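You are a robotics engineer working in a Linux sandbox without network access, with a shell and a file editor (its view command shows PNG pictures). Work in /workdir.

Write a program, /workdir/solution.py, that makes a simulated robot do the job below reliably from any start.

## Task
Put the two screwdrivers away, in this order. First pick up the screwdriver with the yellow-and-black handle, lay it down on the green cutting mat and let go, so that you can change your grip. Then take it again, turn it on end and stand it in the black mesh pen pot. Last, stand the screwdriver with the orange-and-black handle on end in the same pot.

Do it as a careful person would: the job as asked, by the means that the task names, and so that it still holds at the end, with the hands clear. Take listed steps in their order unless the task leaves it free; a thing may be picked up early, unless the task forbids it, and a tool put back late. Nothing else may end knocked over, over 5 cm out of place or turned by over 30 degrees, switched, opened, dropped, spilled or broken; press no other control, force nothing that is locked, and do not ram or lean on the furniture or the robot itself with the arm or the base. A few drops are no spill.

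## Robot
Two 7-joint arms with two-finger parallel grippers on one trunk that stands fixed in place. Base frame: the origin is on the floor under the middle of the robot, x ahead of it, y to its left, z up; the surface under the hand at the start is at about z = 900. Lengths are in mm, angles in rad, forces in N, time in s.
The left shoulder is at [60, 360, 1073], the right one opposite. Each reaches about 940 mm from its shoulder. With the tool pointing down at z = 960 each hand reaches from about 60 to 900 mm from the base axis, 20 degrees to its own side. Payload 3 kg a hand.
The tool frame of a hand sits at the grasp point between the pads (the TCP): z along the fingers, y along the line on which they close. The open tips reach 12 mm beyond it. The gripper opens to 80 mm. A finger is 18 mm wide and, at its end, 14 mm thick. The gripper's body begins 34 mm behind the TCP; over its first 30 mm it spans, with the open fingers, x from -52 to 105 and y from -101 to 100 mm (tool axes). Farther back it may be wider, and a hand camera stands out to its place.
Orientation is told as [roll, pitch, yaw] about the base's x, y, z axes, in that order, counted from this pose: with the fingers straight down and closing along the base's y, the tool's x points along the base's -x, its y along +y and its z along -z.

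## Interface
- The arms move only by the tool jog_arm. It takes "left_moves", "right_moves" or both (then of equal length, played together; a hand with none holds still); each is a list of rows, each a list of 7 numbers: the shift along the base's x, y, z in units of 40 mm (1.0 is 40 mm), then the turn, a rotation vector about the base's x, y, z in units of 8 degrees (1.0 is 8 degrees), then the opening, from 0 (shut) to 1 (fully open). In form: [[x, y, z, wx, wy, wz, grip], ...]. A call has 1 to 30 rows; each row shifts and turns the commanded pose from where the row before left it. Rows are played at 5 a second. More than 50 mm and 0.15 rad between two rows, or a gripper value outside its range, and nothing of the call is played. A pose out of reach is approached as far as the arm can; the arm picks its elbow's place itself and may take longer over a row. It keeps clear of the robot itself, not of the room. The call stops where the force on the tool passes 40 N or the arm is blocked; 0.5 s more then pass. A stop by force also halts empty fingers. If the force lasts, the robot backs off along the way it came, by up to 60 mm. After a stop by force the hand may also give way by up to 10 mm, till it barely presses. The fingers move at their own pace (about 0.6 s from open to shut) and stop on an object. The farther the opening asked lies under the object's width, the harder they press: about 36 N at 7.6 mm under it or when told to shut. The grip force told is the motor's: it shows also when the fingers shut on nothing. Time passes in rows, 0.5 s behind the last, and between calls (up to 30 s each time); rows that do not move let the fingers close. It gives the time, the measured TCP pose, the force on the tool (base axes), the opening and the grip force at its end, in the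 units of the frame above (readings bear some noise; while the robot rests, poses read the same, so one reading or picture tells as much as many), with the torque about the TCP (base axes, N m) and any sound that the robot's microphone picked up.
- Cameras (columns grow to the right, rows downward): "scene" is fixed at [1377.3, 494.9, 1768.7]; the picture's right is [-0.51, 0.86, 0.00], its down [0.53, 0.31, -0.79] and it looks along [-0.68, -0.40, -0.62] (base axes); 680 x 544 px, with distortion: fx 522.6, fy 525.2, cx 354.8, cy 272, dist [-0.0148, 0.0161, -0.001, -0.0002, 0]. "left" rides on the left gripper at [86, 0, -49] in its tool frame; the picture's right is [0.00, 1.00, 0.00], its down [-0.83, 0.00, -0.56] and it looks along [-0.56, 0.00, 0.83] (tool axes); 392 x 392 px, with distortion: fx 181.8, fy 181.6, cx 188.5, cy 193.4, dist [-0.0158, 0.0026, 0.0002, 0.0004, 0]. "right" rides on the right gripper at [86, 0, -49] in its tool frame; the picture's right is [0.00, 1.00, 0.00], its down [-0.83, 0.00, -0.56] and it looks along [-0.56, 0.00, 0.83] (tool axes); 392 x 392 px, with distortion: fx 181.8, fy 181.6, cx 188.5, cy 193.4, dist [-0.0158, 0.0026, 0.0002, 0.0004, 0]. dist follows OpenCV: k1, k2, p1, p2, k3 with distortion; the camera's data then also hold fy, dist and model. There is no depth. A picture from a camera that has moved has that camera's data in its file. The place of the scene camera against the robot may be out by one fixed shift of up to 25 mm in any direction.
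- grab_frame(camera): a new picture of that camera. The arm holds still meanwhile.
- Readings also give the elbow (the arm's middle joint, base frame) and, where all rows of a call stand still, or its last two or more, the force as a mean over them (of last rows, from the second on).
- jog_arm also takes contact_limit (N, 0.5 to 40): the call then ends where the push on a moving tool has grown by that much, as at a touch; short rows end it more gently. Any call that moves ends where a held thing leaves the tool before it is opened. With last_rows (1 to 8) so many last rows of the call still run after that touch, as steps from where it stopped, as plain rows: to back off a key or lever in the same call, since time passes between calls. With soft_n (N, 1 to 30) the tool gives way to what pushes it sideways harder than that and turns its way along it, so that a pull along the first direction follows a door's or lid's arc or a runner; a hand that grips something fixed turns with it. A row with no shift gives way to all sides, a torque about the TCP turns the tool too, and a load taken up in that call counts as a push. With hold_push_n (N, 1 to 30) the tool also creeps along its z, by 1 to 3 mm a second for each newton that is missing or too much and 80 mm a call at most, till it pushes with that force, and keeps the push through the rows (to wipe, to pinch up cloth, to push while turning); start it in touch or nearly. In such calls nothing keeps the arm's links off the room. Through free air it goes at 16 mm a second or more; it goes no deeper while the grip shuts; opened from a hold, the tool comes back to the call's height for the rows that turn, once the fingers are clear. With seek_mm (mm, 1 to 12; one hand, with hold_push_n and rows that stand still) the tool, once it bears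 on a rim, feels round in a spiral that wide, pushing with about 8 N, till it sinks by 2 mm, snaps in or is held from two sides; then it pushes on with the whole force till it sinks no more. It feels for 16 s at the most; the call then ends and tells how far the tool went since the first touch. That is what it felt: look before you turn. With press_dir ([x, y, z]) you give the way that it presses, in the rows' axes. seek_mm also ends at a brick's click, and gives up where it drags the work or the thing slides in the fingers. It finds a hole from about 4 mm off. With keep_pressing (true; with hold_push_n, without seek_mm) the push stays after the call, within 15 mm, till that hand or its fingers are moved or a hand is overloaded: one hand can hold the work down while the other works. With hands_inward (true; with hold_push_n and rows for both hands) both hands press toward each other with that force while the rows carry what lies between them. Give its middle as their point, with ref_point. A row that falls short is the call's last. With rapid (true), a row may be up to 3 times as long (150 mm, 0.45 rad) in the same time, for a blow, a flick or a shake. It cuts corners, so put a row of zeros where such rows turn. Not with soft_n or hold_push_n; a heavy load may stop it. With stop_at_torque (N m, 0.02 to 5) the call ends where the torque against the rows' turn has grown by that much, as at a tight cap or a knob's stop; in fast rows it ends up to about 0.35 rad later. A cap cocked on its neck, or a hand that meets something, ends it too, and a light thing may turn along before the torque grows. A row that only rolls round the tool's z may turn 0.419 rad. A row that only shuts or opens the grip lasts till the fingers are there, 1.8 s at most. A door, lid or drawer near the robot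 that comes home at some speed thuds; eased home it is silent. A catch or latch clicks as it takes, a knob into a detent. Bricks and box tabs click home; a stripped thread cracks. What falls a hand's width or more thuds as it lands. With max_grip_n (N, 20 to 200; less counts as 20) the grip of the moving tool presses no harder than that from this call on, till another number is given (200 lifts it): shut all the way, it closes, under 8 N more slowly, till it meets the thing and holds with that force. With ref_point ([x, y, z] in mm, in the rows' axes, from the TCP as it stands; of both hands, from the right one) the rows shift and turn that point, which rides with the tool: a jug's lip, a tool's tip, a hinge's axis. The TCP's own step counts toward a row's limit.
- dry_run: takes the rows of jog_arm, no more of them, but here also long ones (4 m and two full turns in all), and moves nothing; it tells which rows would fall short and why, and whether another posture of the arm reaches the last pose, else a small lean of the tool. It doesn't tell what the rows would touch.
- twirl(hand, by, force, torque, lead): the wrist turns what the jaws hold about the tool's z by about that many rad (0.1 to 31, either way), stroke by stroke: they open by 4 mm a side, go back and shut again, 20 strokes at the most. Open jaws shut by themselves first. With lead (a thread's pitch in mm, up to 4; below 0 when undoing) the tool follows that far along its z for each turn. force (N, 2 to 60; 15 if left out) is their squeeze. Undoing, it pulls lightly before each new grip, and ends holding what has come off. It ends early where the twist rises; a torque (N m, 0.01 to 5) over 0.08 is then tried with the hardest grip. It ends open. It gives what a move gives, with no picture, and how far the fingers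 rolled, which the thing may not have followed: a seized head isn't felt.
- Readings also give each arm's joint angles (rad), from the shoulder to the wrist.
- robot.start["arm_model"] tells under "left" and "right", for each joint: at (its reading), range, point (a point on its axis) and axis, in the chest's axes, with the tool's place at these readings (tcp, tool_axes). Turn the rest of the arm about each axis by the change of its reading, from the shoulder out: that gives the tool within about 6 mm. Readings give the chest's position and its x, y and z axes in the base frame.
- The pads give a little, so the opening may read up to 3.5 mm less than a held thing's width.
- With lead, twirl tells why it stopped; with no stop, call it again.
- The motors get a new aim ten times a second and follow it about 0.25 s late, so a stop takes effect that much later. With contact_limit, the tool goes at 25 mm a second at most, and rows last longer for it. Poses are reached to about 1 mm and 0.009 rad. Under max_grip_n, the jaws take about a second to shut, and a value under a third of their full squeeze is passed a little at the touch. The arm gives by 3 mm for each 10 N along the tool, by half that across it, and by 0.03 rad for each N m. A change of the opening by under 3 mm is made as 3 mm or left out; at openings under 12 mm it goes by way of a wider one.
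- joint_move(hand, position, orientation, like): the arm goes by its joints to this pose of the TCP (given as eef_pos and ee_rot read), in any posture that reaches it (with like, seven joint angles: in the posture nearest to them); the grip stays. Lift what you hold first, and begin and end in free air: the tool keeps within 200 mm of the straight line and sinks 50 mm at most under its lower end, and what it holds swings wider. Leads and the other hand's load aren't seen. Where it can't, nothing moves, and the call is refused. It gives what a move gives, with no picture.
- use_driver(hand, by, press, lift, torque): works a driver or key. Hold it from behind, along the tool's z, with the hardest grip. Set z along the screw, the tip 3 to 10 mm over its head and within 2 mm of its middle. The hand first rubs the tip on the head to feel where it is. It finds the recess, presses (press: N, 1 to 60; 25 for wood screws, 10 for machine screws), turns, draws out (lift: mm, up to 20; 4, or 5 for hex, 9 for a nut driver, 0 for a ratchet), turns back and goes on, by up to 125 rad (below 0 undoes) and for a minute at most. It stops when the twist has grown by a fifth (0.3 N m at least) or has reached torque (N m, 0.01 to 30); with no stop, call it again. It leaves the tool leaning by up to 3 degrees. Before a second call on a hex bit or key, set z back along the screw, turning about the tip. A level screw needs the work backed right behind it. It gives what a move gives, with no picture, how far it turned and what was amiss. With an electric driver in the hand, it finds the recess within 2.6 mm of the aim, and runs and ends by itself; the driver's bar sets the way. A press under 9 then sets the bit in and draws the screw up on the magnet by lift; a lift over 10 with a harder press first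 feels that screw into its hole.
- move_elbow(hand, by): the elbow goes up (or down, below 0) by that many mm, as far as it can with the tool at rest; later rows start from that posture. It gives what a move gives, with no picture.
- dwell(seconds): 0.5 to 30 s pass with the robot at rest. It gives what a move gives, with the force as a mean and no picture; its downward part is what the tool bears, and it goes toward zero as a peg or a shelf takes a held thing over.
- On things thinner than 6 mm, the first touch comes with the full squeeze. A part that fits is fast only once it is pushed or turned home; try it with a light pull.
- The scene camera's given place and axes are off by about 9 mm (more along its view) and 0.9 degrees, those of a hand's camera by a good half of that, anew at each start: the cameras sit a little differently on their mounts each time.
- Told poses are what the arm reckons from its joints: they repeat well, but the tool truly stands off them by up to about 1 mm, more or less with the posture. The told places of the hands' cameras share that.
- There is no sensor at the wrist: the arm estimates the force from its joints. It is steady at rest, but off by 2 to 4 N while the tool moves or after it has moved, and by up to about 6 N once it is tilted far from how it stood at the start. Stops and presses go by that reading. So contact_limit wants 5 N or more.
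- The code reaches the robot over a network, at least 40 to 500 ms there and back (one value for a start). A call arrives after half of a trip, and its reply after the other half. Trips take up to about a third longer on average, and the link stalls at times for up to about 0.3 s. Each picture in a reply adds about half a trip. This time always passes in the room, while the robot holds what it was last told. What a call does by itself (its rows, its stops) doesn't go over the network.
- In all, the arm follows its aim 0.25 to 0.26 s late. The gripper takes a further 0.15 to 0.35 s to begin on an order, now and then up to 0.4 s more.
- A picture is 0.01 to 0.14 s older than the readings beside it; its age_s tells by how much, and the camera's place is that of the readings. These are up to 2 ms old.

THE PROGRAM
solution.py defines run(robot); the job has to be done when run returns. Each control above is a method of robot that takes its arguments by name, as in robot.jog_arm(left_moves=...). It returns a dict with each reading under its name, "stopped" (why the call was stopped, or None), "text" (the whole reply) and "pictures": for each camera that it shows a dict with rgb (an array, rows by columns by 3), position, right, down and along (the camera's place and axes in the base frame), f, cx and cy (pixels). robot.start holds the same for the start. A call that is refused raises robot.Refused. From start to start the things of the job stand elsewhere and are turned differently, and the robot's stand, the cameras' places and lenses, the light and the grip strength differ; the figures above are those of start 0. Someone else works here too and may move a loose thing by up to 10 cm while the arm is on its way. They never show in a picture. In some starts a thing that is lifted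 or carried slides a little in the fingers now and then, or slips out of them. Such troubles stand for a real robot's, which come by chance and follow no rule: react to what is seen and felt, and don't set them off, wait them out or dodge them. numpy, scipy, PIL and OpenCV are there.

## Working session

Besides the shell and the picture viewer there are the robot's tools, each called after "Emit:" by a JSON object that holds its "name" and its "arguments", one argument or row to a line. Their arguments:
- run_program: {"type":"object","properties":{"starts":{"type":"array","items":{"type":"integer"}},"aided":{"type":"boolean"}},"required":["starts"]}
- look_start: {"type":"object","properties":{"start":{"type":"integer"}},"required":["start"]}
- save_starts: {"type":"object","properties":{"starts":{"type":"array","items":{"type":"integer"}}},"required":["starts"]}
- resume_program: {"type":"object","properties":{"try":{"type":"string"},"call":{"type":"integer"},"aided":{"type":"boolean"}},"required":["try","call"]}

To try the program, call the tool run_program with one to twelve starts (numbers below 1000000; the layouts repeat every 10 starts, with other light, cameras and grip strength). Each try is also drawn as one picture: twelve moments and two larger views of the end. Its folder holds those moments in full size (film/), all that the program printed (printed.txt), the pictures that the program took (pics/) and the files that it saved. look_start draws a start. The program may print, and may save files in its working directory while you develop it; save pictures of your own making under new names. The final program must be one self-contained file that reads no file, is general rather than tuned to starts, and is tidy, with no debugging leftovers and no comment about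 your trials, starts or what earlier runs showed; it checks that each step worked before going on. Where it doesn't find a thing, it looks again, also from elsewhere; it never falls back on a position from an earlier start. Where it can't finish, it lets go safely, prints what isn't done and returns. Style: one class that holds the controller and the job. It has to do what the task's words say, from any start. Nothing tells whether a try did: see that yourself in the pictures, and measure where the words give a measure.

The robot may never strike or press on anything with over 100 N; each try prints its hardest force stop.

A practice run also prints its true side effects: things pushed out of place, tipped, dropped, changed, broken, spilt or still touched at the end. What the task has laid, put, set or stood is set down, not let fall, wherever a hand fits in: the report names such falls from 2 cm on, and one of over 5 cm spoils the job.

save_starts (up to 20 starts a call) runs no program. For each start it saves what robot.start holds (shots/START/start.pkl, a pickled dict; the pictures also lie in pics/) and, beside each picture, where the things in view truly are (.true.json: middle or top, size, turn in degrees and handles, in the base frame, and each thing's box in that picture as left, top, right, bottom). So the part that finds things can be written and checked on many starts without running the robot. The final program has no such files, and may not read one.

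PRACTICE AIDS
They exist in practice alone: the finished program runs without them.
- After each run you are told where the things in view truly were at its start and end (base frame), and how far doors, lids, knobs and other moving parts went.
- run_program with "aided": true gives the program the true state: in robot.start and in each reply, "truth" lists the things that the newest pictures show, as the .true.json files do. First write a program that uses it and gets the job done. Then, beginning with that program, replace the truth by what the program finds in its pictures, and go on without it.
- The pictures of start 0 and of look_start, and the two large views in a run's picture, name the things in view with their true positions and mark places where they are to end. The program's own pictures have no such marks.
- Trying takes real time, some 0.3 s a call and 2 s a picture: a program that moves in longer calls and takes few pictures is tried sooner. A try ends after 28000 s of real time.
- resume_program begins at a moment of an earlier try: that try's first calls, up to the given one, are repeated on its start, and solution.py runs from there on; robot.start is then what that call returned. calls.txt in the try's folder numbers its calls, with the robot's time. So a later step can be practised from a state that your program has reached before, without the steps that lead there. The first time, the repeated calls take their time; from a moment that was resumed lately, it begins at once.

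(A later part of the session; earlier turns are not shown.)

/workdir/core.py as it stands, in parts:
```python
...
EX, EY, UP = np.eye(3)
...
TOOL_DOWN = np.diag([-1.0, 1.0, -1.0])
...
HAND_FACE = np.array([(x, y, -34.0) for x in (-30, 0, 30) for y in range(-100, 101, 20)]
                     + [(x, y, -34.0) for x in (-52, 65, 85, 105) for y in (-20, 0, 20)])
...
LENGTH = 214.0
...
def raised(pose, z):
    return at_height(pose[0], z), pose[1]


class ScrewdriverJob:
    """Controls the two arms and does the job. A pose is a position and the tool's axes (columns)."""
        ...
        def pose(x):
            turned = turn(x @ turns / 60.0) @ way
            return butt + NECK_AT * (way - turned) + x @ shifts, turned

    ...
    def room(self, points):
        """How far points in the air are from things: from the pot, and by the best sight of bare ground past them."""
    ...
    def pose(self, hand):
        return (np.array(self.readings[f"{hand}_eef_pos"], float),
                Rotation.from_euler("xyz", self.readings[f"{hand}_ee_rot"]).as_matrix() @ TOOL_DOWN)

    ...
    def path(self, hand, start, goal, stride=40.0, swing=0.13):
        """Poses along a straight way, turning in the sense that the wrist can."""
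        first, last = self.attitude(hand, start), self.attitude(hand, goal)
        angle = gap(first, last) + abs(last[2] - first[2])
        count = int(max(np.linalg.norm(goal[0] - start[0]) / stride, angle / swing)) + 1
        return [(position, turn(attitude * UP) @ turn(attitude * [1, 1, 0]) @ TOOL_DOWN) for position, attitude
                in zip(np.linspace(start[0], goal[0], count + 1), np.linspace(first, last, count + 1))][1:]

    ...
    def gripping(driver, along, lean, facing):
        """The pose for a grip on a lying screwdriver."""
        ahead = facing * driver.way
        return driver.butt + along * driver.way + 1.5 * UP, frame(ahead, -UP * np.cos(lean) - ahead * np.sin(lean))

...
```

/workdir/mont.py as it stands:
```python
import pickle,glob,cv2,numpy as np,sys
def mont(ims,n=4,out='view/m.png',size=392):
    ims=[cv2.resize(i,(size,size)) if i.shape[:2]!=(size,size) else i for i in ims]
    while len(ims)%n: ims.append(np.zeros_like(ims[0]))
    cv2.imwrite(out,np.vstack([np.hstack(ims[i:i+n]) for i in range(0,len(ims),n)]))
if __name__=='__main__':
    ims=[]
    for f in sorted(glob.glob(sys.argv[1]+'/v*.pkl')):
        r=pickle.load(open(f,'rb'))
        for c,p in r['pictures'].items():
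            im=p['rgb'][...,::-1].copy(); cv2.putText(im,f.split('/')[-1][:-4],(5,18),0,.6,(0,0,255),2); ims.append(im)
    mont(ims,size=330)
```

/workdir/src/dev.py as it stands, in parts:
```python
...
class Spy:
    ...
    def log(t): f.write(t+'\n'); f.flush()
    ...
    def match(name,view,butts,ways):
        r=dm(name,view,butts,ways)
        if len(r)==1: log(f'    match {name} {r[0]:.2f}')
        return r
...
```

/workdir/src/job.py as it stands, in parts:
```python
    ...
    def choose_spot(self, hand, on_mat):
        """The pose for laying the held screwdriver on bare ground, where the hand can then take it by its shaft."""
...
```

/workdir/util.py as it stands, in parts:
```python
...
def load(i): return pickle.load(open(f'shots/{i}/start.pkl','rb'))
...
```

Emit:
{"name": "run_program", "arguments": {
  "starts": [2,5,6,7,8,9],
  "aided": true
}}

```text
start 2: the program ran to its end; ended at 278 s after 171 calls; force stops 0; side effects: none; picture: runs/009_start2/film.png
truly, at the start (base frame, mm): flat screwdriver middle [400.0, 239.0, 915.0], turned 3.0 degrees; cutting mat middle [848.0, 298.0, 901.0], turned -90.0 degrees; pen pot middle [448.0, 80.0, 949.0], turned 42.0 degrees; cross screwdriver middle [286.0, -266.0, 915.0], turned 98.0 degrees; printed meter cover middle [665.0, 423.0, 928.0], turned 2.0 degrees; brass check valve middle [705.0, 350.0, 925.0], turned 96.0 degrees; white probe lead middle [694.0, 186.0, 905.0]; brass union nut middle [725.0, 469.0, 926.0], turned to -0.0 degrees (shut 0.0, open 360.0); programmer lid middle [650.0, -300.0, 959.0], turned to -0.0 degrees (shut 0.0, open 105.0); display lens middle [628.0, 62.0, 904.0], turned 145.0 degrees; flow meter middle [788.0, 317.0, 932.0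], turned 62.0 degrees; grey printed turbine body middle [731.0, 143.0, 921.0], turned 97.0 degrees; white printed meter body middle [793.0, 394.0, 921.0], turned 44.0 degrees; flash button middle [577.0, -343.0, 943.0], slid to -0.0 (shut 0.0, open 2.0); board programmer middle [635.0, -300.0, 927.0], turned -90.0 degrees; flanged brass meter body middle [777.0, 468.0, 921.0], turned 45.0 degrees
truly, at the end (base frame, mm): flat screwdriver middle [433.0, 100.0, 1010.0], turned 113.0 degrees; cutting mat middle [848.0, 298.0, 901.0], turned -90.0 degrees; pen pot middle [448.0, 80.0, 949.0], turned 42.0 degrees; cross screwdriver middle [460.0, 67.0, 1005.0], turned -56.0 degrees; hand pump plunger middle [666.0, -460.0, 1022.0], slid to -0.0 (shut 0.0, open 35.0); red vent tap middle [622.0, -542.0, 953.0], turned to 90.0 degrees (shut 0.0, open 90.0); flash button middle [577.0, -343.0, 943.0], slid to -0.0 (shut 0.0, open 2.0); brass port plug middle [666.0, -534.0, 960.0], turned -90.0 degrees; air proof tester middle [630.0, -500.0, 942.0], turned -90.0 degrees; printed meter cover middle [665.0, 423.0, 928.0], turned 2.0 degrees; programmer lid middle [650.0, -300.0, 959.0], turned to -0.0 degrees (shut 0.0, open 105.0)
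truly, parts that move: brass union nut turns from 0 (shut) to 360 (open) degrees: -0 at the start, -0 to -0 on the way, -0 at the end; programmer lid turns from 0 (shut) to 105 (open) degrees: -0 at the start, -0 to -0 on the way, -0 at the end; flash button slides from 0 (shut) to 2 (open) mm: -0 at the start, -0 to -0 on the way, -0 at the end; hand pump plunger slides from 0 (shut) to 35 (open) mm: -0 at the start, -0 to -0 on the way, -0 at the end; red vent tap turns from 0 (shut) to 90 (open) degrees: 90 at the start, 90 to 90 on the way, 90 at the end; logger rocker switch turns from -11 (shut) to 11 (open) degrees: -11 at the start, -11 to -11 on the way, -11 at the end; back nuts drawer slides from 0 (shut) to 105 (open) mm: 0 at the start, 0 to 0 on the way, 0 at the end
Setback: the yellow screwdriver slipped out of the fingers.
Setback: the yellow screwdriver slipped out of the fingers.
Setback: the left arm was stopped in row 16 (left hand): the held thing left the tool; the commanded pose is now the measured one.
Both screwdrivers stand in the pot.

start 5: the program ran to its end; ended at 250 s after 148 calls; force stops 0; side effects: none; picture: runs/009_start5/film.png
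truly, at the start (base frame, mm): flat screwdriver middle [333.0, 316.0, 915.0], turned -65.0 degrees; cutting mat middle [848.0, 198.0, 901.0], turned -90.0 degrees; pen pot middle [475.0, -101.0, 949.0], turned -113.0 degrees; cross screwdriver middle [355.0, -312.0, 915.0], turned 109.0 degrees; printed meter cover middle [665.0, 323.0, 928.0], turned 2.0 degrees; brass check valve middle [705.0, 250.0, 925.0], turned 96.0 degrees; programmer lid middle [649.0, -400.0, 959.0], turned to -0.0 degrees (shut 0.0, open 105.0); brass union nut middle [725.0, 368.0, 926.0], turned to -0.0 degrees (shut 0.0, open 360.0); display lens middle [628.0, -38.0, 904.0], turned 145.0 degrees; board programmer middle [635.0, -400.0, 927.0], turned -90.0 degrees; flash button middle [577.0, -443.0, 943.0], slid to -0.0 (shut 0.0, open 2.0); four-pin plug middle [767.0, -99.0, 905.0], turned 20.0 degrees; circuit board middle [721.0, -25.0, 906.0], turned 0.0 degrees; flow meter middle [788.0, 216.0, 932.0], turned 62.0 degrees; white printed meter body middle [793.0, 294.0, 921.0], turned 44.0 degrees; flanged brass meter body middle [777.0, 368.0, 921.0], turned 45.0 degrees
truly, at the end (base frame, mm): flat screwdriver middle [467.0, -85.0, 1010.0], turned 58.0 degrees; cutting mat middle [848.0, 198.0, 901.0], turned -90.0 degrees; pen pot middle [475.0, -101.0, 949.0], turned -113.0 degrees; cross screwdriver middle [486.0, -123.0, 1005.0], turned -77.0 degrees; hand pump plunger middle [666.0, -560.0, 1022.0], slid to -0.0 (shut 0.0, open 35.0); red vent tap middle [622.0, -642.0, 953.0], turned to 90.0 degrees (shut 0.0, open 90.0); programmer lid middle [649.0, -400.0, 959.0], turned to -0.0 degrees (shut 0.0, open 105.0); air proof tester middle [630.0, -600.0, 942.0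], turned -90.0 degrees; brass port plug middle [666.0, -634.0, 960.0], turned -90.0 degrees; board programmer middle [635.0, -400.0, 927.0], turned -90.0 degrees
truly, parts that move: programmer lid turns from 0 (shut) to 105 (open) degrees: -0 at the start, -0 to -0 on the way, -0 at the end; brass union nut turns from 0 (shut) to 360 (open) degrees: -0 at the start, -0 to -0 on the way, -0 at the end; flash button slides from 0 (shut) to 2 (open) mm: -0 at the start, -0 to -0 on the way, -0 at the end; hand pump plunger slides from 0 (shut) to 35 (open) mm: -0 at the start, -0 to -0 on the way, -0 at the end; ribbed union nut turns from 0 (shut) to 360 (open) degrees: 0 at the start, 0 to 0 on the way, 0 at the end; red vent tap turns from 0 (shut) to 90 (open) degrees: 90 at the start, 90 to 90 on the way, 90 at the end; logger rocker switch turns from -11 (shut) to 11 (open) degrees: -11 at the start, -11 to -11 on the way, -11 at the end; right double base unit door turns from 0 (shut) to 108 (open) degrees: 0 at the start, 0 to 0 on the way, 0 at the end
Setback: the orange screwdriver slipped out of the fingers.
Both screwdrivers stand in the pot.

start 6: the program ran to its end; ended at 186 s after 105 calls; force stops 0; side effects: none; picture: runs/009_start6/film.png
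truly, at the start (base frame, mm): flat screwdriver middle [531.0, 289.0, 915.0], turned -80.0 degrees; cutting mat middle [948.0, 198.0, 901.0], turned -90.0 degrees; pen pot middle [438.0, -86.0, 949.0], turned -29.0 degrees; cross screwdriver middle [432.0, -343.0, 915.0], turned -35.0 degrees; programmer lid middle [749.0, -400.0, 959.0], turned to -0.0 degrees (shut 0.0, open 105.0); flash button middle [677.0, -443.0, 943.0], slid to -0.0 (shut 0.0, open 2.0); board programmer middle [735.0, -400.0, 927.0], turned -90.0 degrees; printed meter cover middle [765.0, 323.0, 928.0], turned 2.0 degrees; brass check valve middle [805.0, 250.0, 925.0], turned 96.0 degrees
truly, at the end (base frame, mm): flat screwdriver middle [430.0, -67.0, 1010.0], turned 61.0 degrees; cutting mat middle [948.0, 198.0, 901.0], turned -90.0 degrees; pen pot middle [438.0, -86.0, 949.0], turned -29.0 degrees; cross screwdriver middle [446.0, -102.0, 1005.0], turned -62.0 degrees
truly, parts that move: programmer lid turns from 0 (shut) to 105 (open) degrees: -0 at the start, -0 to -0 on the way, -0 at the end; flash button slides from 0 (shut) to 2 (open) mm: -0 at the start, -0 to -0 on the way, -0 at the end; brass union nut turns from 0 (shut) to 360 (open) degrees: -0 at the start, -0 to -0 on the way, -0 at the end; hand pump plunger slides from 0 (shut) to 35 (open) mm: -0 at the start, -0 to -0 on the way, -0 at the end; logger rocker switch turns from -11 (shut) to 11 (open) degrees: -11 at the start, -11 to -11 on the way, -11 at the end; back nuts drawer slides from 0 (shut) to 105 (open) mm: 0 at the start, 0 to 0 on the way, 0 at the end; spacers drawer slides from 0 (shut) to 105 (open) mm: 0 at the start, 0 to 0 on the way, 0 at the end; spare drawer slides from 0 (shut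) to 105 (open) mm: 0 at the start, 0 to 0 on the way, 0 at the end
Both screwdrivers stand in the pot.

start 7: the program ran to its end; ended at 193 s after 102 calls; force stops 0; side effects: none; picture: runs/009_start7/film.png
truly, at the start (base frame, mm): flat screwdriver middle [314.0, 171.0, 915.0], turned 58.0 degrees; cutting mat middle [848.0, 248.0, 901.0], turned -90.0 degrees; pen pot middle [424.0, -36.0, 949.0], turned -122.0 degrees; cross screwdriver middle [423.0, -399.0, 915.0], turned -168.0 degrees; programmer lid middle [649.0, -350.0, 959.0], turned to -0.0 degrees (shut 0.0, open 105.0); flash button middle [577.0, -393.0, 943.0], slid to -0.0 (shut 0.0, open 2.0); display lens middle [628.0, 12.0, 904.0], turned 145.0 degrees; board programmer middle [635.0, -350.0, 927.0], turned -90.0 degrees; hand pump plunger middle [666.0, -510.0, 1022.0], slid to -0.0 (shut 0.0, open 35.0); white probe lead middle [694.0, 136.0, 905.0]; brass check valve middle [705.0, 300.0, 925.0], turned 96.0 degrees; grey printed turbine body middle [731.0, 92.0, 921.0], turned 97.0 degrees; printed meter cover middle [665.0, 373.0, 928.0], turned 2.0 degrees
truly, at the end (base frame, mm): flat screwdriver middle [415.0, -18.0, 1010.0], turned 61.0 degrees; cutting mat middle [848.0, 248.0, 901.0], turned -90.0 degrees; pen pot middle [424.0, -36.0, 949.0], turned -122.0 degrees; cross screwdriver middle [435.0, -54.0, 1006.0], turned -66.0 degrees; hand pump plunger middle [666.0, -510.0, 1022.0], slid to -0.0 (shut 0.0, open 35.0); red vent tap middle [622.0, -592.0, 953.0], turned to 90.0 degrees (shut 0.0, open 90.0); brass port plug middle [666.0, -584.0, 960.0], turned -90.0 degrees; air proof tester middle [630.0, -550.0, 942.0], turned -90.0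 degrees; programmer lid middle [649.0, -350.0, 959.0], turned to -0.0 degrees (shut 0.0, open 105.0); board programmer middle [635.0, -350.0, 927.0], turned -90.0 degrees; printed meter cover middle [665.0, 373.0, 928.0], turned 2.0 degrees
truly, parts that move: programmer lid turns from 0 (shut) to 105 (open) degrees: -0 at the start, -0 to -0 on the way, -0 at the end; flash button slides from 0 (shut) to 2 (open) mm: -0 at the start, -0 to -0 on the way, -0 at the end; hand pump plunger slides from 0 (shut) to 35 (open) mm: -0 at the start, -0 to -0 on the way, -0 at the end; red vent tap turns from 0 (shut) to 90 (open) degrees: 90 at the start, 90 to 90 on the way, 90 at the end; brass union nut turns from 0 (shut) to 360 (open) degrees: -0 at the start, -0 to -0 on the way, -0 at the end; logger rocker switch turns from -11 (shut) to 11 (open) degrees: -11 at the start, -11 to -11 on the way, -11 at the end
Both screwdrivers stand in the pot.

start 8: the program ran to its end; ended at 2106 s after 1127 calls; force stops 0; side effects: screwdriver is still touched; picture: runs/009_start8/film.png
truly, at the start (base frame, mm): flat screwdriver middle [302.0, 202.0, 915.0], turned 96.0 degrees; cutting mat middle [848.0, 148.0, 901.0], turned -90.0 degrees; pen pot middle [371.0, -73.0, 949.0], turned -94.0 degrees; cross screwdriver middle [403.0, -234.0, 915.0], turned 0.0 degrees; printed meter cover middle [665.0, 273.0, 928.0], turned 2.0 degrees; brass check valve middle [705.0, 200.0, 925.0], turned 96.0 degrees; brass union nut middle [725.0, 318.0, 926.0], turned to -0.0 degrees (shut 0.0, open 360.0); flow meter middle [788.0, 166.0, 932.0], turned 62.0 degrees; white probe lead middle [694.0, 36.0, 905.0]; white printed meter body middle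 [793.0, 244.0, 921.0], turned 44.0 degrees; flanged brass meter body middle [777.0, 318.0, 921.0], turned 45.0 degrees; grey printed turbine body middle [731.0, -8.0, 921.0], turned 97.0 degrees; logger rocker switch middle [800.0, 384.0, 930.0], turned to -11.0 degrees (shut -11.0, open 11.0); display lens middle [628.0, -88.0, 904.0], turned 145.0 degrees; programmer lid middle [649.0, -450.0, 959.0], turned to -0.0 degrees (shut 0.0, open 105.0); grey sensor manifold middle [839.0, 77.0, 918.0], turned -2.0 degrees
truly, at the end (base frame, mm): flat screwdriver middle [363.0, -56.0, 1010.0], turned 60.0 degrees; cutting mat middle [848.0, 148.0, 901.0], turned -90.0 degrees; pen pot middle [371.0, -73.0, 949.0], turned -94.0 degrees; cross screwdriver middle [-2.0, -206.0, 58.0], turned -41.0 degrees; hand pump plunger middle [666.0, -610.0, 1022.0], slid to -0.0 (shut 0.0, open 35.0); programmer lid middle [649.0, -450.0, 959.0], turned to -0.0 degrees (shut 0.0, open 105.0); board programmer middle [635.0, -450.0, 927.0], turned -90.0 degrees; red vent tap middle [622.0, -692.0, 953.0], turned to 90.0 degrees (shut 0.0, open 90.0); air proof tester middle [630.0, -650.0, 942.0], turned -90.0 degrees; failed resin print middle [577.0, 714.0, 917.0], turned -65.0 degrees; brass port plug middle [666.0, -684.0, 960.0], turned -90.0 degrees
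truly, parts that move: brass union nut turns from 0 (shut) to 360 (open) degrees: -0 at the start, -0 to -0 on the way, -0 at the end; logger rocker switch turns from -11 (shut) to 11 (open) degrees: -11 at the start, -11 to -11 on the way, -11 at the end; programmer lid turns from 0 (shut) to 105 (open) degrees: -0 at the start, -0 to -0 on the way, -0 at the end; flash button slides from 0 (shut) to 2 (open) mm: -0 at the start, -0 to -0 on the way, -0 at the end; hand pump plunger slides from 0 (shut) to 35 (open) mm: -0 at the start, -0 to -0 on the way, -0 at the end; red vent tap turns from 0 (shut) to 90 (open) degrees: 90 at the start, 90 to 90 on the way, 90 at the end; meter power button slides from 0 (shut) to 1 (open) mm: -0 at the start, -0 to -0 on the way, -0 at the end; back nuts drawer slides from 0 (shut) to 105 (open) mm: 0 at the start, 0 to 0 on the way, 0 at the end
Setback: the orange screwdriver slipped out of the fingers.
Setback: the orange screwdriver was not found.
Setback: the orange screwdriver was not found.
Setback: the orange screwdriver was not found.
Setback: the orange screwdriver was not found.
Setback: the orange screwdriver was not found.
Setback: the orange screwdriver was not found.
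Setback: the orange screwdriver was not found.
Setback: the orange screwdriver was not found.
Setback: the orange screwdriver was not found.
Setback: the orange screwdriver was not found.
Setback: the orange screwdriver was not found.
Setback: the orange screwdriver was not found.
Setback: the orange screwdriver was not found.
Setback: the orange screwdriver was not found.
Setback: the orange screwdriver was not found.
Setback: the orange screwdriver was not found.
Setback: the orange screwdriver was not found.
Setback: the orange screwdriver was not found.
Setback: the orange screwdriver was not found.
Setback: the orange screwdriver was not found.
Not done: stand the orange screwdriver in the pot.

start 9: the program ran to its end; ended at 239 s after 135 calls; force stops 0; side effects: none; picture: runs/009_start9/film.png
truly, at the start (base frame, mm): flat screwdriver middle [437.0, 129.0, 915.0], turned -77.0 degrees; cutting mat middle [848.0, 198.0, 901.0], turned -90.0 degrees; pen pot middle [468.0, -93.0, 949.0], turned -87.0 degrees; cross screwdriver middle [419.0, -328.0, 915.0], turned 168.0 degrees; programmer lid middle [650.0, -400.0, 959.0], turned to -0.0 degrees (shut 0.0, open 105.0); flash button middle [577.0, -443.0, 943.0], slid to -0.0 (shut 0.0, open 2.0); board programmer middle [635.0, -400.0, 927.0], turned -90.0 degrees; hand pump plunger middle [666.0, -560.0, 1022.0], slid to -0.0 (shut 0.0, open 35.0); circuit board middle [794.0, -421.0, 905.0], turned -91.0 degrees; display lens middle [628.0, -38.0, 904.0], turned 145.0 degrees; air proof tester middle [630.0, -600.0, 942.0], turned -90.0 degrees; brass port plug middle [666.0, -634.0, 960.0], turned -90.0 degrees; four-pin plug middle [767.0, -98.0, 905.0], turned 20.0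 degrees; red vent tap middle [622.0, -642.0, 953.0], turned to 90.0 degrees (shut 0.0, open 90.0); circuit board middle [795.0, -508.0, 905.0], turned -90.0 degrees; antistatic tray middle [830.0, -465.0, 906.0], turned -90.0 degrees
truly, at the end (base frame, mm): flat screwdriver middle [460.0, -77.0, 1010.0], turned 59.0 degrees; cutting mat middle [848.0, 198.0, 901.0], turned -90.0 degrees; pen pot middle [468.0, -93.0, 949.0], turned -86.0 degrees; cross screwdriver middle [481.0, -111.0, 1005.0], turned -59.0 degrees; hand pump plunger middle [666.0, -560.0, 1022.0], slid to -0.0 (shut 0.0, open 35.0); red vent tap middle [622.0, -642.0, 953.0], turned to 90.0 degrees (shut 0.0, open 90.0); programmer lid middle [650.0, -400.0, 959.0], turned to -0.0 degrees (shut 0.0, open 105.0); air proof tester middle [630.0, -600.0, 942.0], turned -90.0 degrees; brass port plug middle [666.0, -634.0, 960.0], turned -90.0 degrees; board programmer middle [635.0, -400.0, 927.0], turned -90.0 degrees
truly, parts that move: programmer lid turns from 0 (shut) to 105 (open) degrees: -0 at the start, -0 to -0 on the way, -0 at the end; flash button slides from 0 (shut) to 2 (open) mm: -0 at the start, -0 to -0 on the way, -0 at the end; hand pump plunger slides from 0 (shut) to 35 (open) mm: -0 at the start, -0 to -0 on the way, -0 at the end; red vent tap turns from 0 (shut) to 90 (open) degrees: 90 at the start, 90 to 90 on the way, 90 at the end; brass union nut turns from 0 (shut) to 360 (open) degrees: -0 at the start, -0 to -0 on the way, -0 at the end; meter power button slides from 0 (shut) to 1 (open) mm: -0 at the start, -0 to -0 on the way, -0 at the end; green power button slides from 0 (shut) to 2 (open) mm: -0 at the start, -0 to -0 on the way, -0 at the end; logger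 rocker switch turns from -11 (shut) to 11 (open) degrees: -11 at the start, -11 to -11 on the way, -11 at the end
Setback: the yellow screwdriver slipped out of the fingers.
Setback: the yellow screwdriver slipped out of the fingers.
Both screwdrivers stand in the pot.
```

```bash
cd /workdir && grep -B14 -A3 "left the tool" runs/009_start8/log.txt | cut -c1-240; echo ======; grep -B7 -A12 "RAISED RuntimeError('the left arm was" runs/009_start2/log.txt | cut -c1-240; echo =====; for s in 2 5 9; do grep -B2 "left the tool" runs/009_start$s/log.txt | grep -v RAISED | cut -c1-150; done
```

```text
======
    fit yellow {butt=[268.6, 227.2, 915.5] way=[0.99, -0.14, 0.0] match=0.84 black=0.97}
still_there(yellow,left) -> {butt=[268.6, 227.2, 915.5] way=[0.99, -0.14, 0.0] match=0.84 black=0.97} [0.1s]
  jog 76 left n1  t 117.1 at [324.2, 219.6, 916.4] w 32.8 g 26.4 F [1.4, -1.7, 0.1] q7 -2.658  
pick_up(yellow) -> left [1.0s]
choose_spot(left) -> ([572.0, 513.4, 919.4],arr) [0.2s]
  jog 78 left n7  t 119.3 at [324.3, 220.2, 1050.1] w 32.8 g 26.0 F [2.1, -1.8, -0.8] q7 -2.662  
  jog 79 left n16  t 123.1 at [571.8, 512.8, 1050.8] w 19.1 g 0.1 F [1.5, 0.0, -0.2] q7 -1.85 stopped in row 16 (left hand): the held thing left the tool; the commanded pose is now the measured one 
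lay_on_mat RAISED RuntimeError('the left arm was stopped in row 16 (left hand): the held thing left the tool; the commanded pose is now the measured one')
choose_spot(left) -> ([548.0, 521.4, 919.4],arr) [0.4s]
  jog 81 left n5  t 125.1 at [572.3, 512.9, 965.0] w 0.0 g 20.6 F [0.6, 0.2, 1.0] q7 -1.913  
stand_back RAISED RuntimeError('the yellow screwdriver slipped out of the fingers')
  jog 82 left n1  t 126.5 at [572.3, 513.0, 965.0] w 80.0 g 0.0 F [0.8, 0.4, 1.0] q7 -1.913  
  jog 83 left n3  t 127.7 at [571.9, 512.9, 1059.6] w 80.0 g 0.1 F [1.2, 0.6, -1.9] q7 -1.847  
  jog 84 left n13  t 130.8 at [379.6, 500.0, 1249.9] w 80.0 g 0.1 F [1.0, -0.4, -0.6] q7 -0.267  
  jog 85 right n1  t 131.6 at [380.5, -499.3, 1248.7] w 80.0 g 0.0 F [-2.2, -2.2, -0.2] q7 -0.044  
recover() -> None [0.5s]
  jog 86 left n13  t 134.7 at [571.9, 562.4, 1120.6] w 80.0 g 0.0 F [1.0, -0.1, 0.4] q7 -1.936  
PIC v23 left call 87 yellow butt [543.8, 431.4, 918.0] way [0.16, 0.99, 0.0] orange butt [300.6, -370.0, 915.0] way [-0.14, 0.99, 0.0] pot [448.0, 80.0, 949.0] tilt 0
    fit yellow {butt=[546.9, 433.6, 918.5] way=[0.14, 0.99, 0.0] match=0.78 black=0.94}
    fit yellow {butt=[561.2, 536.4, 918.5] way=[-0.13, -0.99, 0.0] match=0.46 black=0.76}
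=====
pick_up(yellow) -> left [0.5s]
choose_spot(left) -> ([572.0, 514.2, 919.7],arr) [0.1s]
  jog 36 left n7  t 57.6 at [350.0, 236.0, 994.7] w 0.0 g 20.1 F [1.2, 0.9, -0.4] q7 -2.482 stopped in row 5 (left hand): the held thing left the tool
--
pick_up(yellow) -> left [1.5s]
choose_spot(left) -> ([572.0, 515.5, 919.7],arr) [0.1s]
  jog 62 left n7  t 93.7 at [347.5, 151.9, 1027.9] w 0.0 g 20.4 F [1.8, -0.6, -1.1] q7 -2.323 stopped in row 6 (left hand): the held thing left the to
--
choose_spot(left) -> ([572.0, 513.4, 919.4],arr) [0.2s]
  jog 78 left n7  t 119.3 at [324.3, 220.2, 1050.1] w 32.8 g 26.0 F [2.1, -1.8, -0.8] q7 -2.662  
  jog 79 left n16  t 123.1 at [571.8, 512.8, 1050.8] w 19.1 g 0.1 F [1.5, 0.0, -0.2] q7 -1.85 stopped in row 16 (left hand): the held thing left the t
  jog 91 right n1  t 151.4 at [343.2, -273.7, 916.4] w 5.5 g 19.9 F [-0.4, 0.2, 0.3] q7 1.56  
pick_up(orange) -> right [0.5s]
  jog 92 right n13  t 153.9 at [343.4, -273.7, 1095.5] w 0.0 g 15.7 F [1.0, 1.0, -0.6] q7 1.449 stopped in row 10 (right hand): the held thing left th
  jog 36 left n14  t 64.6 at [572.2, 493.2, 1049.3] w 32.8 g 28.0 F [1.3, 1.2, 0.4] q7 -1.812  
  jog 37 left n2  t 65.8 at [572.3, 494.1, 1010.3] w 32.8 g 27.8 F [-1.5, 1.0, -1.2] q7 -1.838  
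  jog 38 left n22 6.0 t 67.4 at [572.2, 493.9, 987.7] w 0.0 g 21.3 F [-0.6, 2.5, -0.7] q7 -1.859 stopped in row 6 (left hand): the held thing left the
--
pick_up(yellow) -> left [0.5s]
choose_spot(left) -> ([596.0, 255.3, 920.3],arr) [0.1s]
  jog 52 left n7  t 88.7 at [574.6, 521.5, 1001.2] w 0.0 g 21.9 F [-0.7, 1.3, -0.6] q7 1.272 stopped in row 5 (left hand): the held thing left the too
```

View /workdir/runs/009_start8/film/00_0s.png

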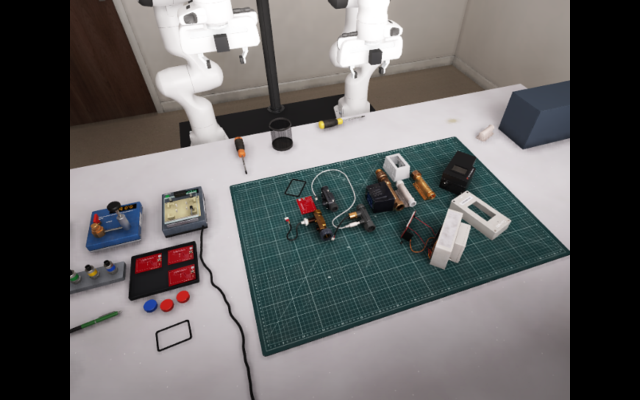

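```bash
cd /workdir && grep -B14 -A8 "slipped" runs/009_start8/log.txt | cut -c1-240 | head -40; grep -m3 "orange butt\|orange centre" runs/009_start8/log.txt | cut -c1-200; python3 - <<'EOF'
import pickle,glob,numpy as np
for r in sorted(glob.glob('runs/009_*')):
    st=pickle.load(open(glob.glob(r+'/state_survey*')[0],'rb')); b=st['plan'].bare
    print(r,100+4*np.median((b>0).argmax(0)[(b>0).any(0)])-30)
EOF
```

```text
see_pot() -> {foot=[370.7, -71.0, 900.0] rim=0.17 base=0.25 match=0.43} [0.1s]
choose_grip(right,orange) -> (145.00,0.21,1) [0.0s]
  jog 76 right n6  t 131.7 at [442.7, -233.2, 996.8] w 58.0 g 0.1 F [0.9, -2.0, 0.8] q7 -2.693  
PIC v22 right call 77 yellow centre [363.0, -56.0, 1010.0] orange butt [298.0, -234.0, 915.0] way [1.0, 0.0, 0.0] pot [371.0, -73.0, 949.0] tilt 0
    fit orange {butt=[300.1, -232.4, 915.5] way=[1.0, -0.01, 0.0] match=0.76 black=0.92}
still_there(orange,right) -> {butt=[300.1, -232.4, 915.5] way=[1.0, -0.01, 0.0] match=0.76 black=0.92} [0.0s]
  jog 78 right n1  t 132.6 at [444.7, -233.9, 988.0] w 58.0 g 0.0 F [1.2, -1.0, 0.7] q7 -2.716  
  jog 79 right n16 6.0 t 136.6 at [444.7, -233.3, 917.0] w 58.0 g 0.1 F [1.0, 0.0, 0.6] q7 -2.817  
PIC v23 right call 80 yellow centre [363.0, -56.0, 1010.0] orange butt [298.0, -234.0, 915.0] way [1.0, 0.0, 0.0] pot [371.0, -73.0, 949.0] tilt 0
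    fit orange {butt=[306.6, -233.8, 915.5] way=[1.0, -0.01, 0.0] match=0.71 black=0.92}
still_there(orange,right) -> {butt=[306.6, -233.8, 915.5] way=[1.0, -0.01, 0.0] match=0.71 black=0.92} [0.0s]
  jog 81 right n1  t 138.3 at [444.8, -233.3, 916.9] w 5.3 g 20.2 F [1.0, 0.5, 0.6] q7 -2.815  
pick_up(orange) -> right [0.5s]
  jog 82 right n13  t 141.5 at [444.1, -233.8, 1170.9] w 0.0 g 0.0 F [0.6, -0.1, -2.0] q7 -2.616  
bring_to_pot RAISED RuntimeError('the orange screwdriver slipped out of the fingers')
stand_in_pot RAISED RuntimeError('the orange screwdriver slipped out of the fingers')
  jog 83 right n1  t 143.1 at [444.0, -233.5, 1170.9] w 79.7 g 0.1 F [0.3, -0.2, -2.3] q7 -2.616  
  jog 84 right n26  t 148.9 at [379.7, -498.6, 1248.9] w 79.7 g 0.0 F [1.2, 1.6, 0.9] q7 -0.229  
stand_back() -> None [0.0s]
  jog 85 left n6  t 150.8 at [514.7, 299.5, 1241.6] w 79.7 g 0.0 F [0.4, -2.4, 2.9] q7 0.112  
PIC v24 left call 86 yellow centre [363.0, -56.0, 1010.0] orange butt [-75.0, -204.6, 58.0] way [0.99, 0.14, 0.0] pot [371.0, -73.0, 949.0] tilt 0
see_pot() -> None [0.1s]
  jog 87 left n7  t 153.0 at [379.7, 499.9, 1249.6] w 79.7 g 0.0 F [2.3, -1.0, 1.2] q7 -0.211  
  jog 88 right n6  t 155.5 at [512.9, -301.9, 1241.4] w 79.7 g 0.1 F [4.0, -0.7, 2.0] q7 0.113  
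PIC v01 left call 3 yellow butt [313.5, 92.6, 915.0] way [-0.1, 0.99, 0.0] orange butt [298.0, -234.0, 915.0] way [1.0, 0.0, 0.0] pot [371.0, -73.0, 949.0] tilt 0
PIC v02 right call 6 yellow butt [313.5, 92.6, 915.0] way [-0.1, 0.99, 0.0] orange butt [298.0, -234.0, 915.0] way [1.0, 0.0, 0.0] pot [371.0, -73.0, 949.0] tilt 0
PIC v03 right call 9 yellow butt [313.5, 92.6, 915.0] way [-0.1, 0.99, 0.0] orange butt [298.0, -234.0, 915.0] way [1.0, 0.0, 0.0] pot [371.0, -73.0, 949.0] tilt 0
runs/009_start2 262.0
runs/009_start5 262.0
runs/009_start6 366.0
runs/009_start7 266.0
runs/009_start8 266.0
runs/009_start9 262.0
```

```bash
cd /workdir && cat > dbg9.py <<'EOF'
from dbg5 import *
import re
class Rb:
    start={}
    def dry_run(s,**k): return {'text':'every row is in reach'}
def setpose(j,hand,pose):
    j.readings[f'{hand}_eef_pos']=pose[0]; j.readings[f'{hand}_ee_rot']=Rotation.from_matrix(pose[1]@TOOL_DOWN).as_euler('xyz')
def state(f):
    j=ScrewdriverJob(Rb()); vars(j).update(pickle.load(open(f,'rb'))); return j
if __name__=='__main__':
  for run in sorted(glob.glob('runs/009_*')):
    f=sorted(glob.glob(run+'/state_choose_spot*'),key=lambda f:int(f.split('_')[-1][:-4]))[0]
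    j=state(f); hand='left'; held=j.held[hand]; start=j.gripping(j.lying[held.name],*held.grip); setpose(j,hand,start)
    goal=j.choose_spot(hand,True); print(run,start[0].round(),goal[0].round())
    sd=held.butt+np.linspace(0,LENGTH,8)[:,None]*held.way
    for h in (965,1000):
        way=j.path(hand,raised(start,h),raised(goal,h))
        for nm,body,dz in (('driver',sd,18),('hand',HAND_FACE,18),('hand',HAND_FACE,5)):
            pts=np.array([p+body@a.T for p,a in way])-dz*UP
            print('  ',h,nm,dz,j.room(pts).min(1).round().astype(int).tolist())
EOF
python3 dbg9.py; python3 - <<'EOF'
import re,glob,numpy as np
for f in sorted(glob.glob('/workdir/runs/00[79]_*/log.txt')):
    L=open(f).read().split('\n')
    for i,l in enumerate(L):
        if re.match(r'(lay_on_mat|stand_in_pot) RAISED.*(slipped|left the tool)',l):
            nm='orange' if 'orange' in l else 'yellow'
            jog=[x for x in L[:i] if x.startswith('  jog')][-1]
            pre=[x for x in L[:i] if x.startswith('PIC') and nm in x][-1]; post=[x for x in L[i:] if x.startswith('PIC') and nm in x][0]
            g=lambda x: re.search(nm+r' (butt \[.*?\] way \[.*?\]|centre \[.*?\])',x).group(1)
            print(f[14:24],nm,re.search(r'at \[.*?\]',jog).group(0),'|',g(pre),'->',g(post))
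EOF
```

```text
runs/009_start2 [350. 236. 917.] [572. 514. 920.]
   965 driver 18 [111, 88, 60, 56, 58, 62, 78, 75, 71, 77, 71, 51]
   965 hand 18 [53, 72, 86, 81, 77, 61, 27, 15, 10, 13, 5, 0]
   965 hand 5 [53, 72, 86, 82, 74, 56, 28, 23, 16, 19, 5, -4]
   1000 driver 18 [99, 74, 59, 59, 63, 61, 52, 47, 55, 60, 57, 48]
   1000 hand 18 [107, 92, 77, 63, 50, 38, 36, 35, 25, 19, 5, -2]
   1000 hand 5 [100, 82, 63, 48, 37, 25, 31, 25, 18, 10, -5, -9]
runs/009_start5 [311. 361. 917.] [639. 499. 920.]
   965 driver 18 [234, 233, 219, 197, 205, 202, 191, 180, 163, 147, 132, 117, 104, 91, 80, 69, 59, 50, 44, 38, 32, 27, 21, 16]
   965 hand 18 [154, 140, 128, 118, 108, 97, 87, 74, 67, 67, 65, 64, 62, 60, 58, 52, 38, 26, 19, 8, 14, 7, 8, 3]
   965 hand 5 [149, 136, 124, 113, 104, 93, 84, 71, 60, 53, 52, 50, 49, 45, 44, 42, 32, 19, 7, 4, 2, 7, -4, -6]
   1000 driver 18 [205, 211, 203, 181, 170, 178, 182, 164, 146, 130, 114, 99, 85, 72, 59, 48, 38, 29, 26, 27, 21, 20, 16, 11]
   1000 hand 18 [141, 128, 116, 106, 97, 85, 76, 66, 55, 46, 38, 35, 30, 28, 26, 26, 21, 8, -5, -5, -11, -11, -6, -6]
   1000 hand 5 [137, 123, 111, 101, 92, 82, 72, 63, 53, 44, 36, 31, 28, 25, 23, 24, 14, 2, -12, -12, -10, -10, -13, -6]
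runs/009_start6 [523. 340. 917.] [668. 394. 920.]
   965 driver 18 [148, 147, 146, 138, 130, 123, 114, 103, 93, 88, 88, 83, 75, 67, 61, 55, 50, 47, 44, 42, 41, 41, 42, 43, 45, 47]
   965 hand 18 [58, 59, 54, 56, 58, 57, 52, 49, 49, 49, 51, 53, 54, 50, 50, 52, 43, 33, 36, 29, 24, 24, 17, 18, 6, 6]
   965 hand 5 [50, 45, 44, 41, 45, 45, 47, 47, 48, 49, 50, 46, 41, 43, 41, 38, 35, 24, 29, 19, 19, 15, 15, 9, 6, -4]
   1000 driver 18 [131, 133, 132, 128, 123, 116, 109, 99, 90, 80, 71, 62, 53, 49, 51, 53, 54, 51, 50, 48, 47, 47, 47, 48, 50, 50]
   1000 hand 18 [30, 28, 31, 25, 28, 25, 28, 25, 27, 29, 29, 27, 28, 29, 30, 31, 23, 11, 18, 15, 11, 12, 10, 5, 8, 5]
   1000 hand 5 [30, 20, 21, 22, 15, 16, 14, 16, 17, 14, 16, 17, 20, 24, 26, 26, 17, 11, 13, 11, 8, 9, 8, 15, 13, 10]
runs/009_start7 [288. 127. 917.] [572. 466. 920.]
   965 driver 18 [161, 165, 165, 149, 142, 136, 127, 107, 87, 70, 57, 45]
   965 hand 18 [82, 107, 138, 134, 107, 72, 45, 30, 11, 12, 12, -7]
   965 hand 5 [82, 107, 138, 129, 78, 67, 47, 31, 16, 21, 9, -10]
   1000 driver 18 [161, 165, 137, 131, 124, 115, 95, 78, 61, 31, 18, 6]
   1000 hand 18 [128, 144, 125, 94, 74, 60, 46, 35, 29, 17, -10, -26]
   1000 hand 5 [137, 137, 102, 72, 61, 55, 31, 22, 16, 5, -31, -39]
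runs/009_start8 [309. 151. 917.] [572. 386. 920.]
   965 driver 18 [154, 178, 193, 172, 142, 120, 101, 72, 54]
   965 hand 18 [146, 108, 91, 67, 47, 31, 22, 18, -3]
   965 hand 5 [144, 103, 76, 62, 48, 37, 18, 20, 5]
   1000 driver 18 [154, 178, 170, 145, 117, 91, 76, 64, 57]
   1000 hand 18 [122, 94, 65, 45, 29, 32, 24, 15, 15]
   1000 hand 5 [99, 89, 60, 32, 21, 18, 21, 14, -15]
runs/009_start9 [425. 178. 917.] [572. 494. 920.]
   965 driver 18 [100, 133, 120, 102, 89, 79, 63, 50, 43]
   965 hand 18 [61, 44, 30, 23, 24, 31, 21, 12, 7]
   965 hand 5 [61, 40, 33, 30, 28, 16, 7, 4, 5]
   1000 driver 18 [113, 117, 100, 89, 75, 62, 46, 44, 45]
   1000 hand 18 [37, 29, 15, 15, 12, -8, -8, -8, -8]
   1000 hand 5 [26, 24, 15, 14, 3, -13, -15, -17, -16]
007_start0 yellow at [570.8, 418.8, 1005.3] | butt [573.8, 566.0, 918.0] way [-0.02, -1.0, 0.0] -> butt [567.8, 565.0, 918.0] way [-0.02, -1.0, 0.0]
007_start2 yellow at [359.9, 159.6, 989.6] | butt [300.1, 161.7, 915.0] way [1.0, -0.03, 0.0] -> butt [297.1, 171.5, 915.0] way [1.0, -0.05, 0.0]
007_start2 yellow at [356.7, 167.7, 993.7] | butt [297.1, 171.5, 915.0] way [1.0, -0.05, 0.0] -> butt [292.1, 174.5, 915.0] way [1.0, -0.05, 0.0]
007_start2 yellow at [573.2, 505.9, 944.2] | butt [292.1, 174.5, 915.0] way [1.0, -0.05, 0.0] -> butt [573.2, 441.0, 918.0] way [0.02, 1.0, 0.0]
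007_start3 orange at [431.0, -341.5, 1051.8] | butt [508.3, -216.1, 915.0] way [-0.52, -0.86, 0.0] -> butt [525.0, -317.0, 920.9] way [-0.75, -0.65, -0.12]
009_start2 yellow at [350.0, 236.0, 994.7] | butt [290.2, 233.2, 915.0] way [1.0, 0.05, 0.0] -> butt [283.8, 240.6, 915.0] way [0.99, 0.12, 0.0]
009_start2 yellow at [347.5, 151.9, 1027.9] | butt [286.6, 145.5, 915.0] way [0.99, 0.1, 0.0] -> butt [266.0, 232.0, 915.0] way [0.98, -0.19, 0.0]
009_start2 yellow at [571.8, 512.8, 1050.8] | butt [266.0, 232.0, 915.0] way [0.98, -0.19, 0.0] -> butt [543.8, 431.4, 918.0] way [0.16, 0.99, 0.0]
009_start5 orange at [343.4, -273.7, 1095.5] | butt [389.2, -411.3, 915.0] way [-0.33, 0.95, 0.0] -> butt [328.3, -311.4, 916.0] way [-0.37, 0.93, 0.0]
009_start8 orange at [444.1, -233.8, 1170.9] | butt [298.0, -234.0, 915.0] way [1.0, 0.0, 0.0] -> butt [-75.0, -204.6, 58.0] way [0.99, 0.14, 0.0]
009_start9 yellow at [572.2, 493.9, 987.7] | butt [412.3, 236.2, 915.0] way [0.22, -0.97, 0.0] -> butt [574.1, 561.0, 918.0] way [0.02, -1.0, 0.0]
009_start9 yellow at [574.6, 521.5, 1001.2] | butt [574.1, 561.0, 918.0] way [0.02, -1.0, 0.0] -> butt [581.2, 566.9, 918.0] way [0.03, -1.0, 0.0]
```

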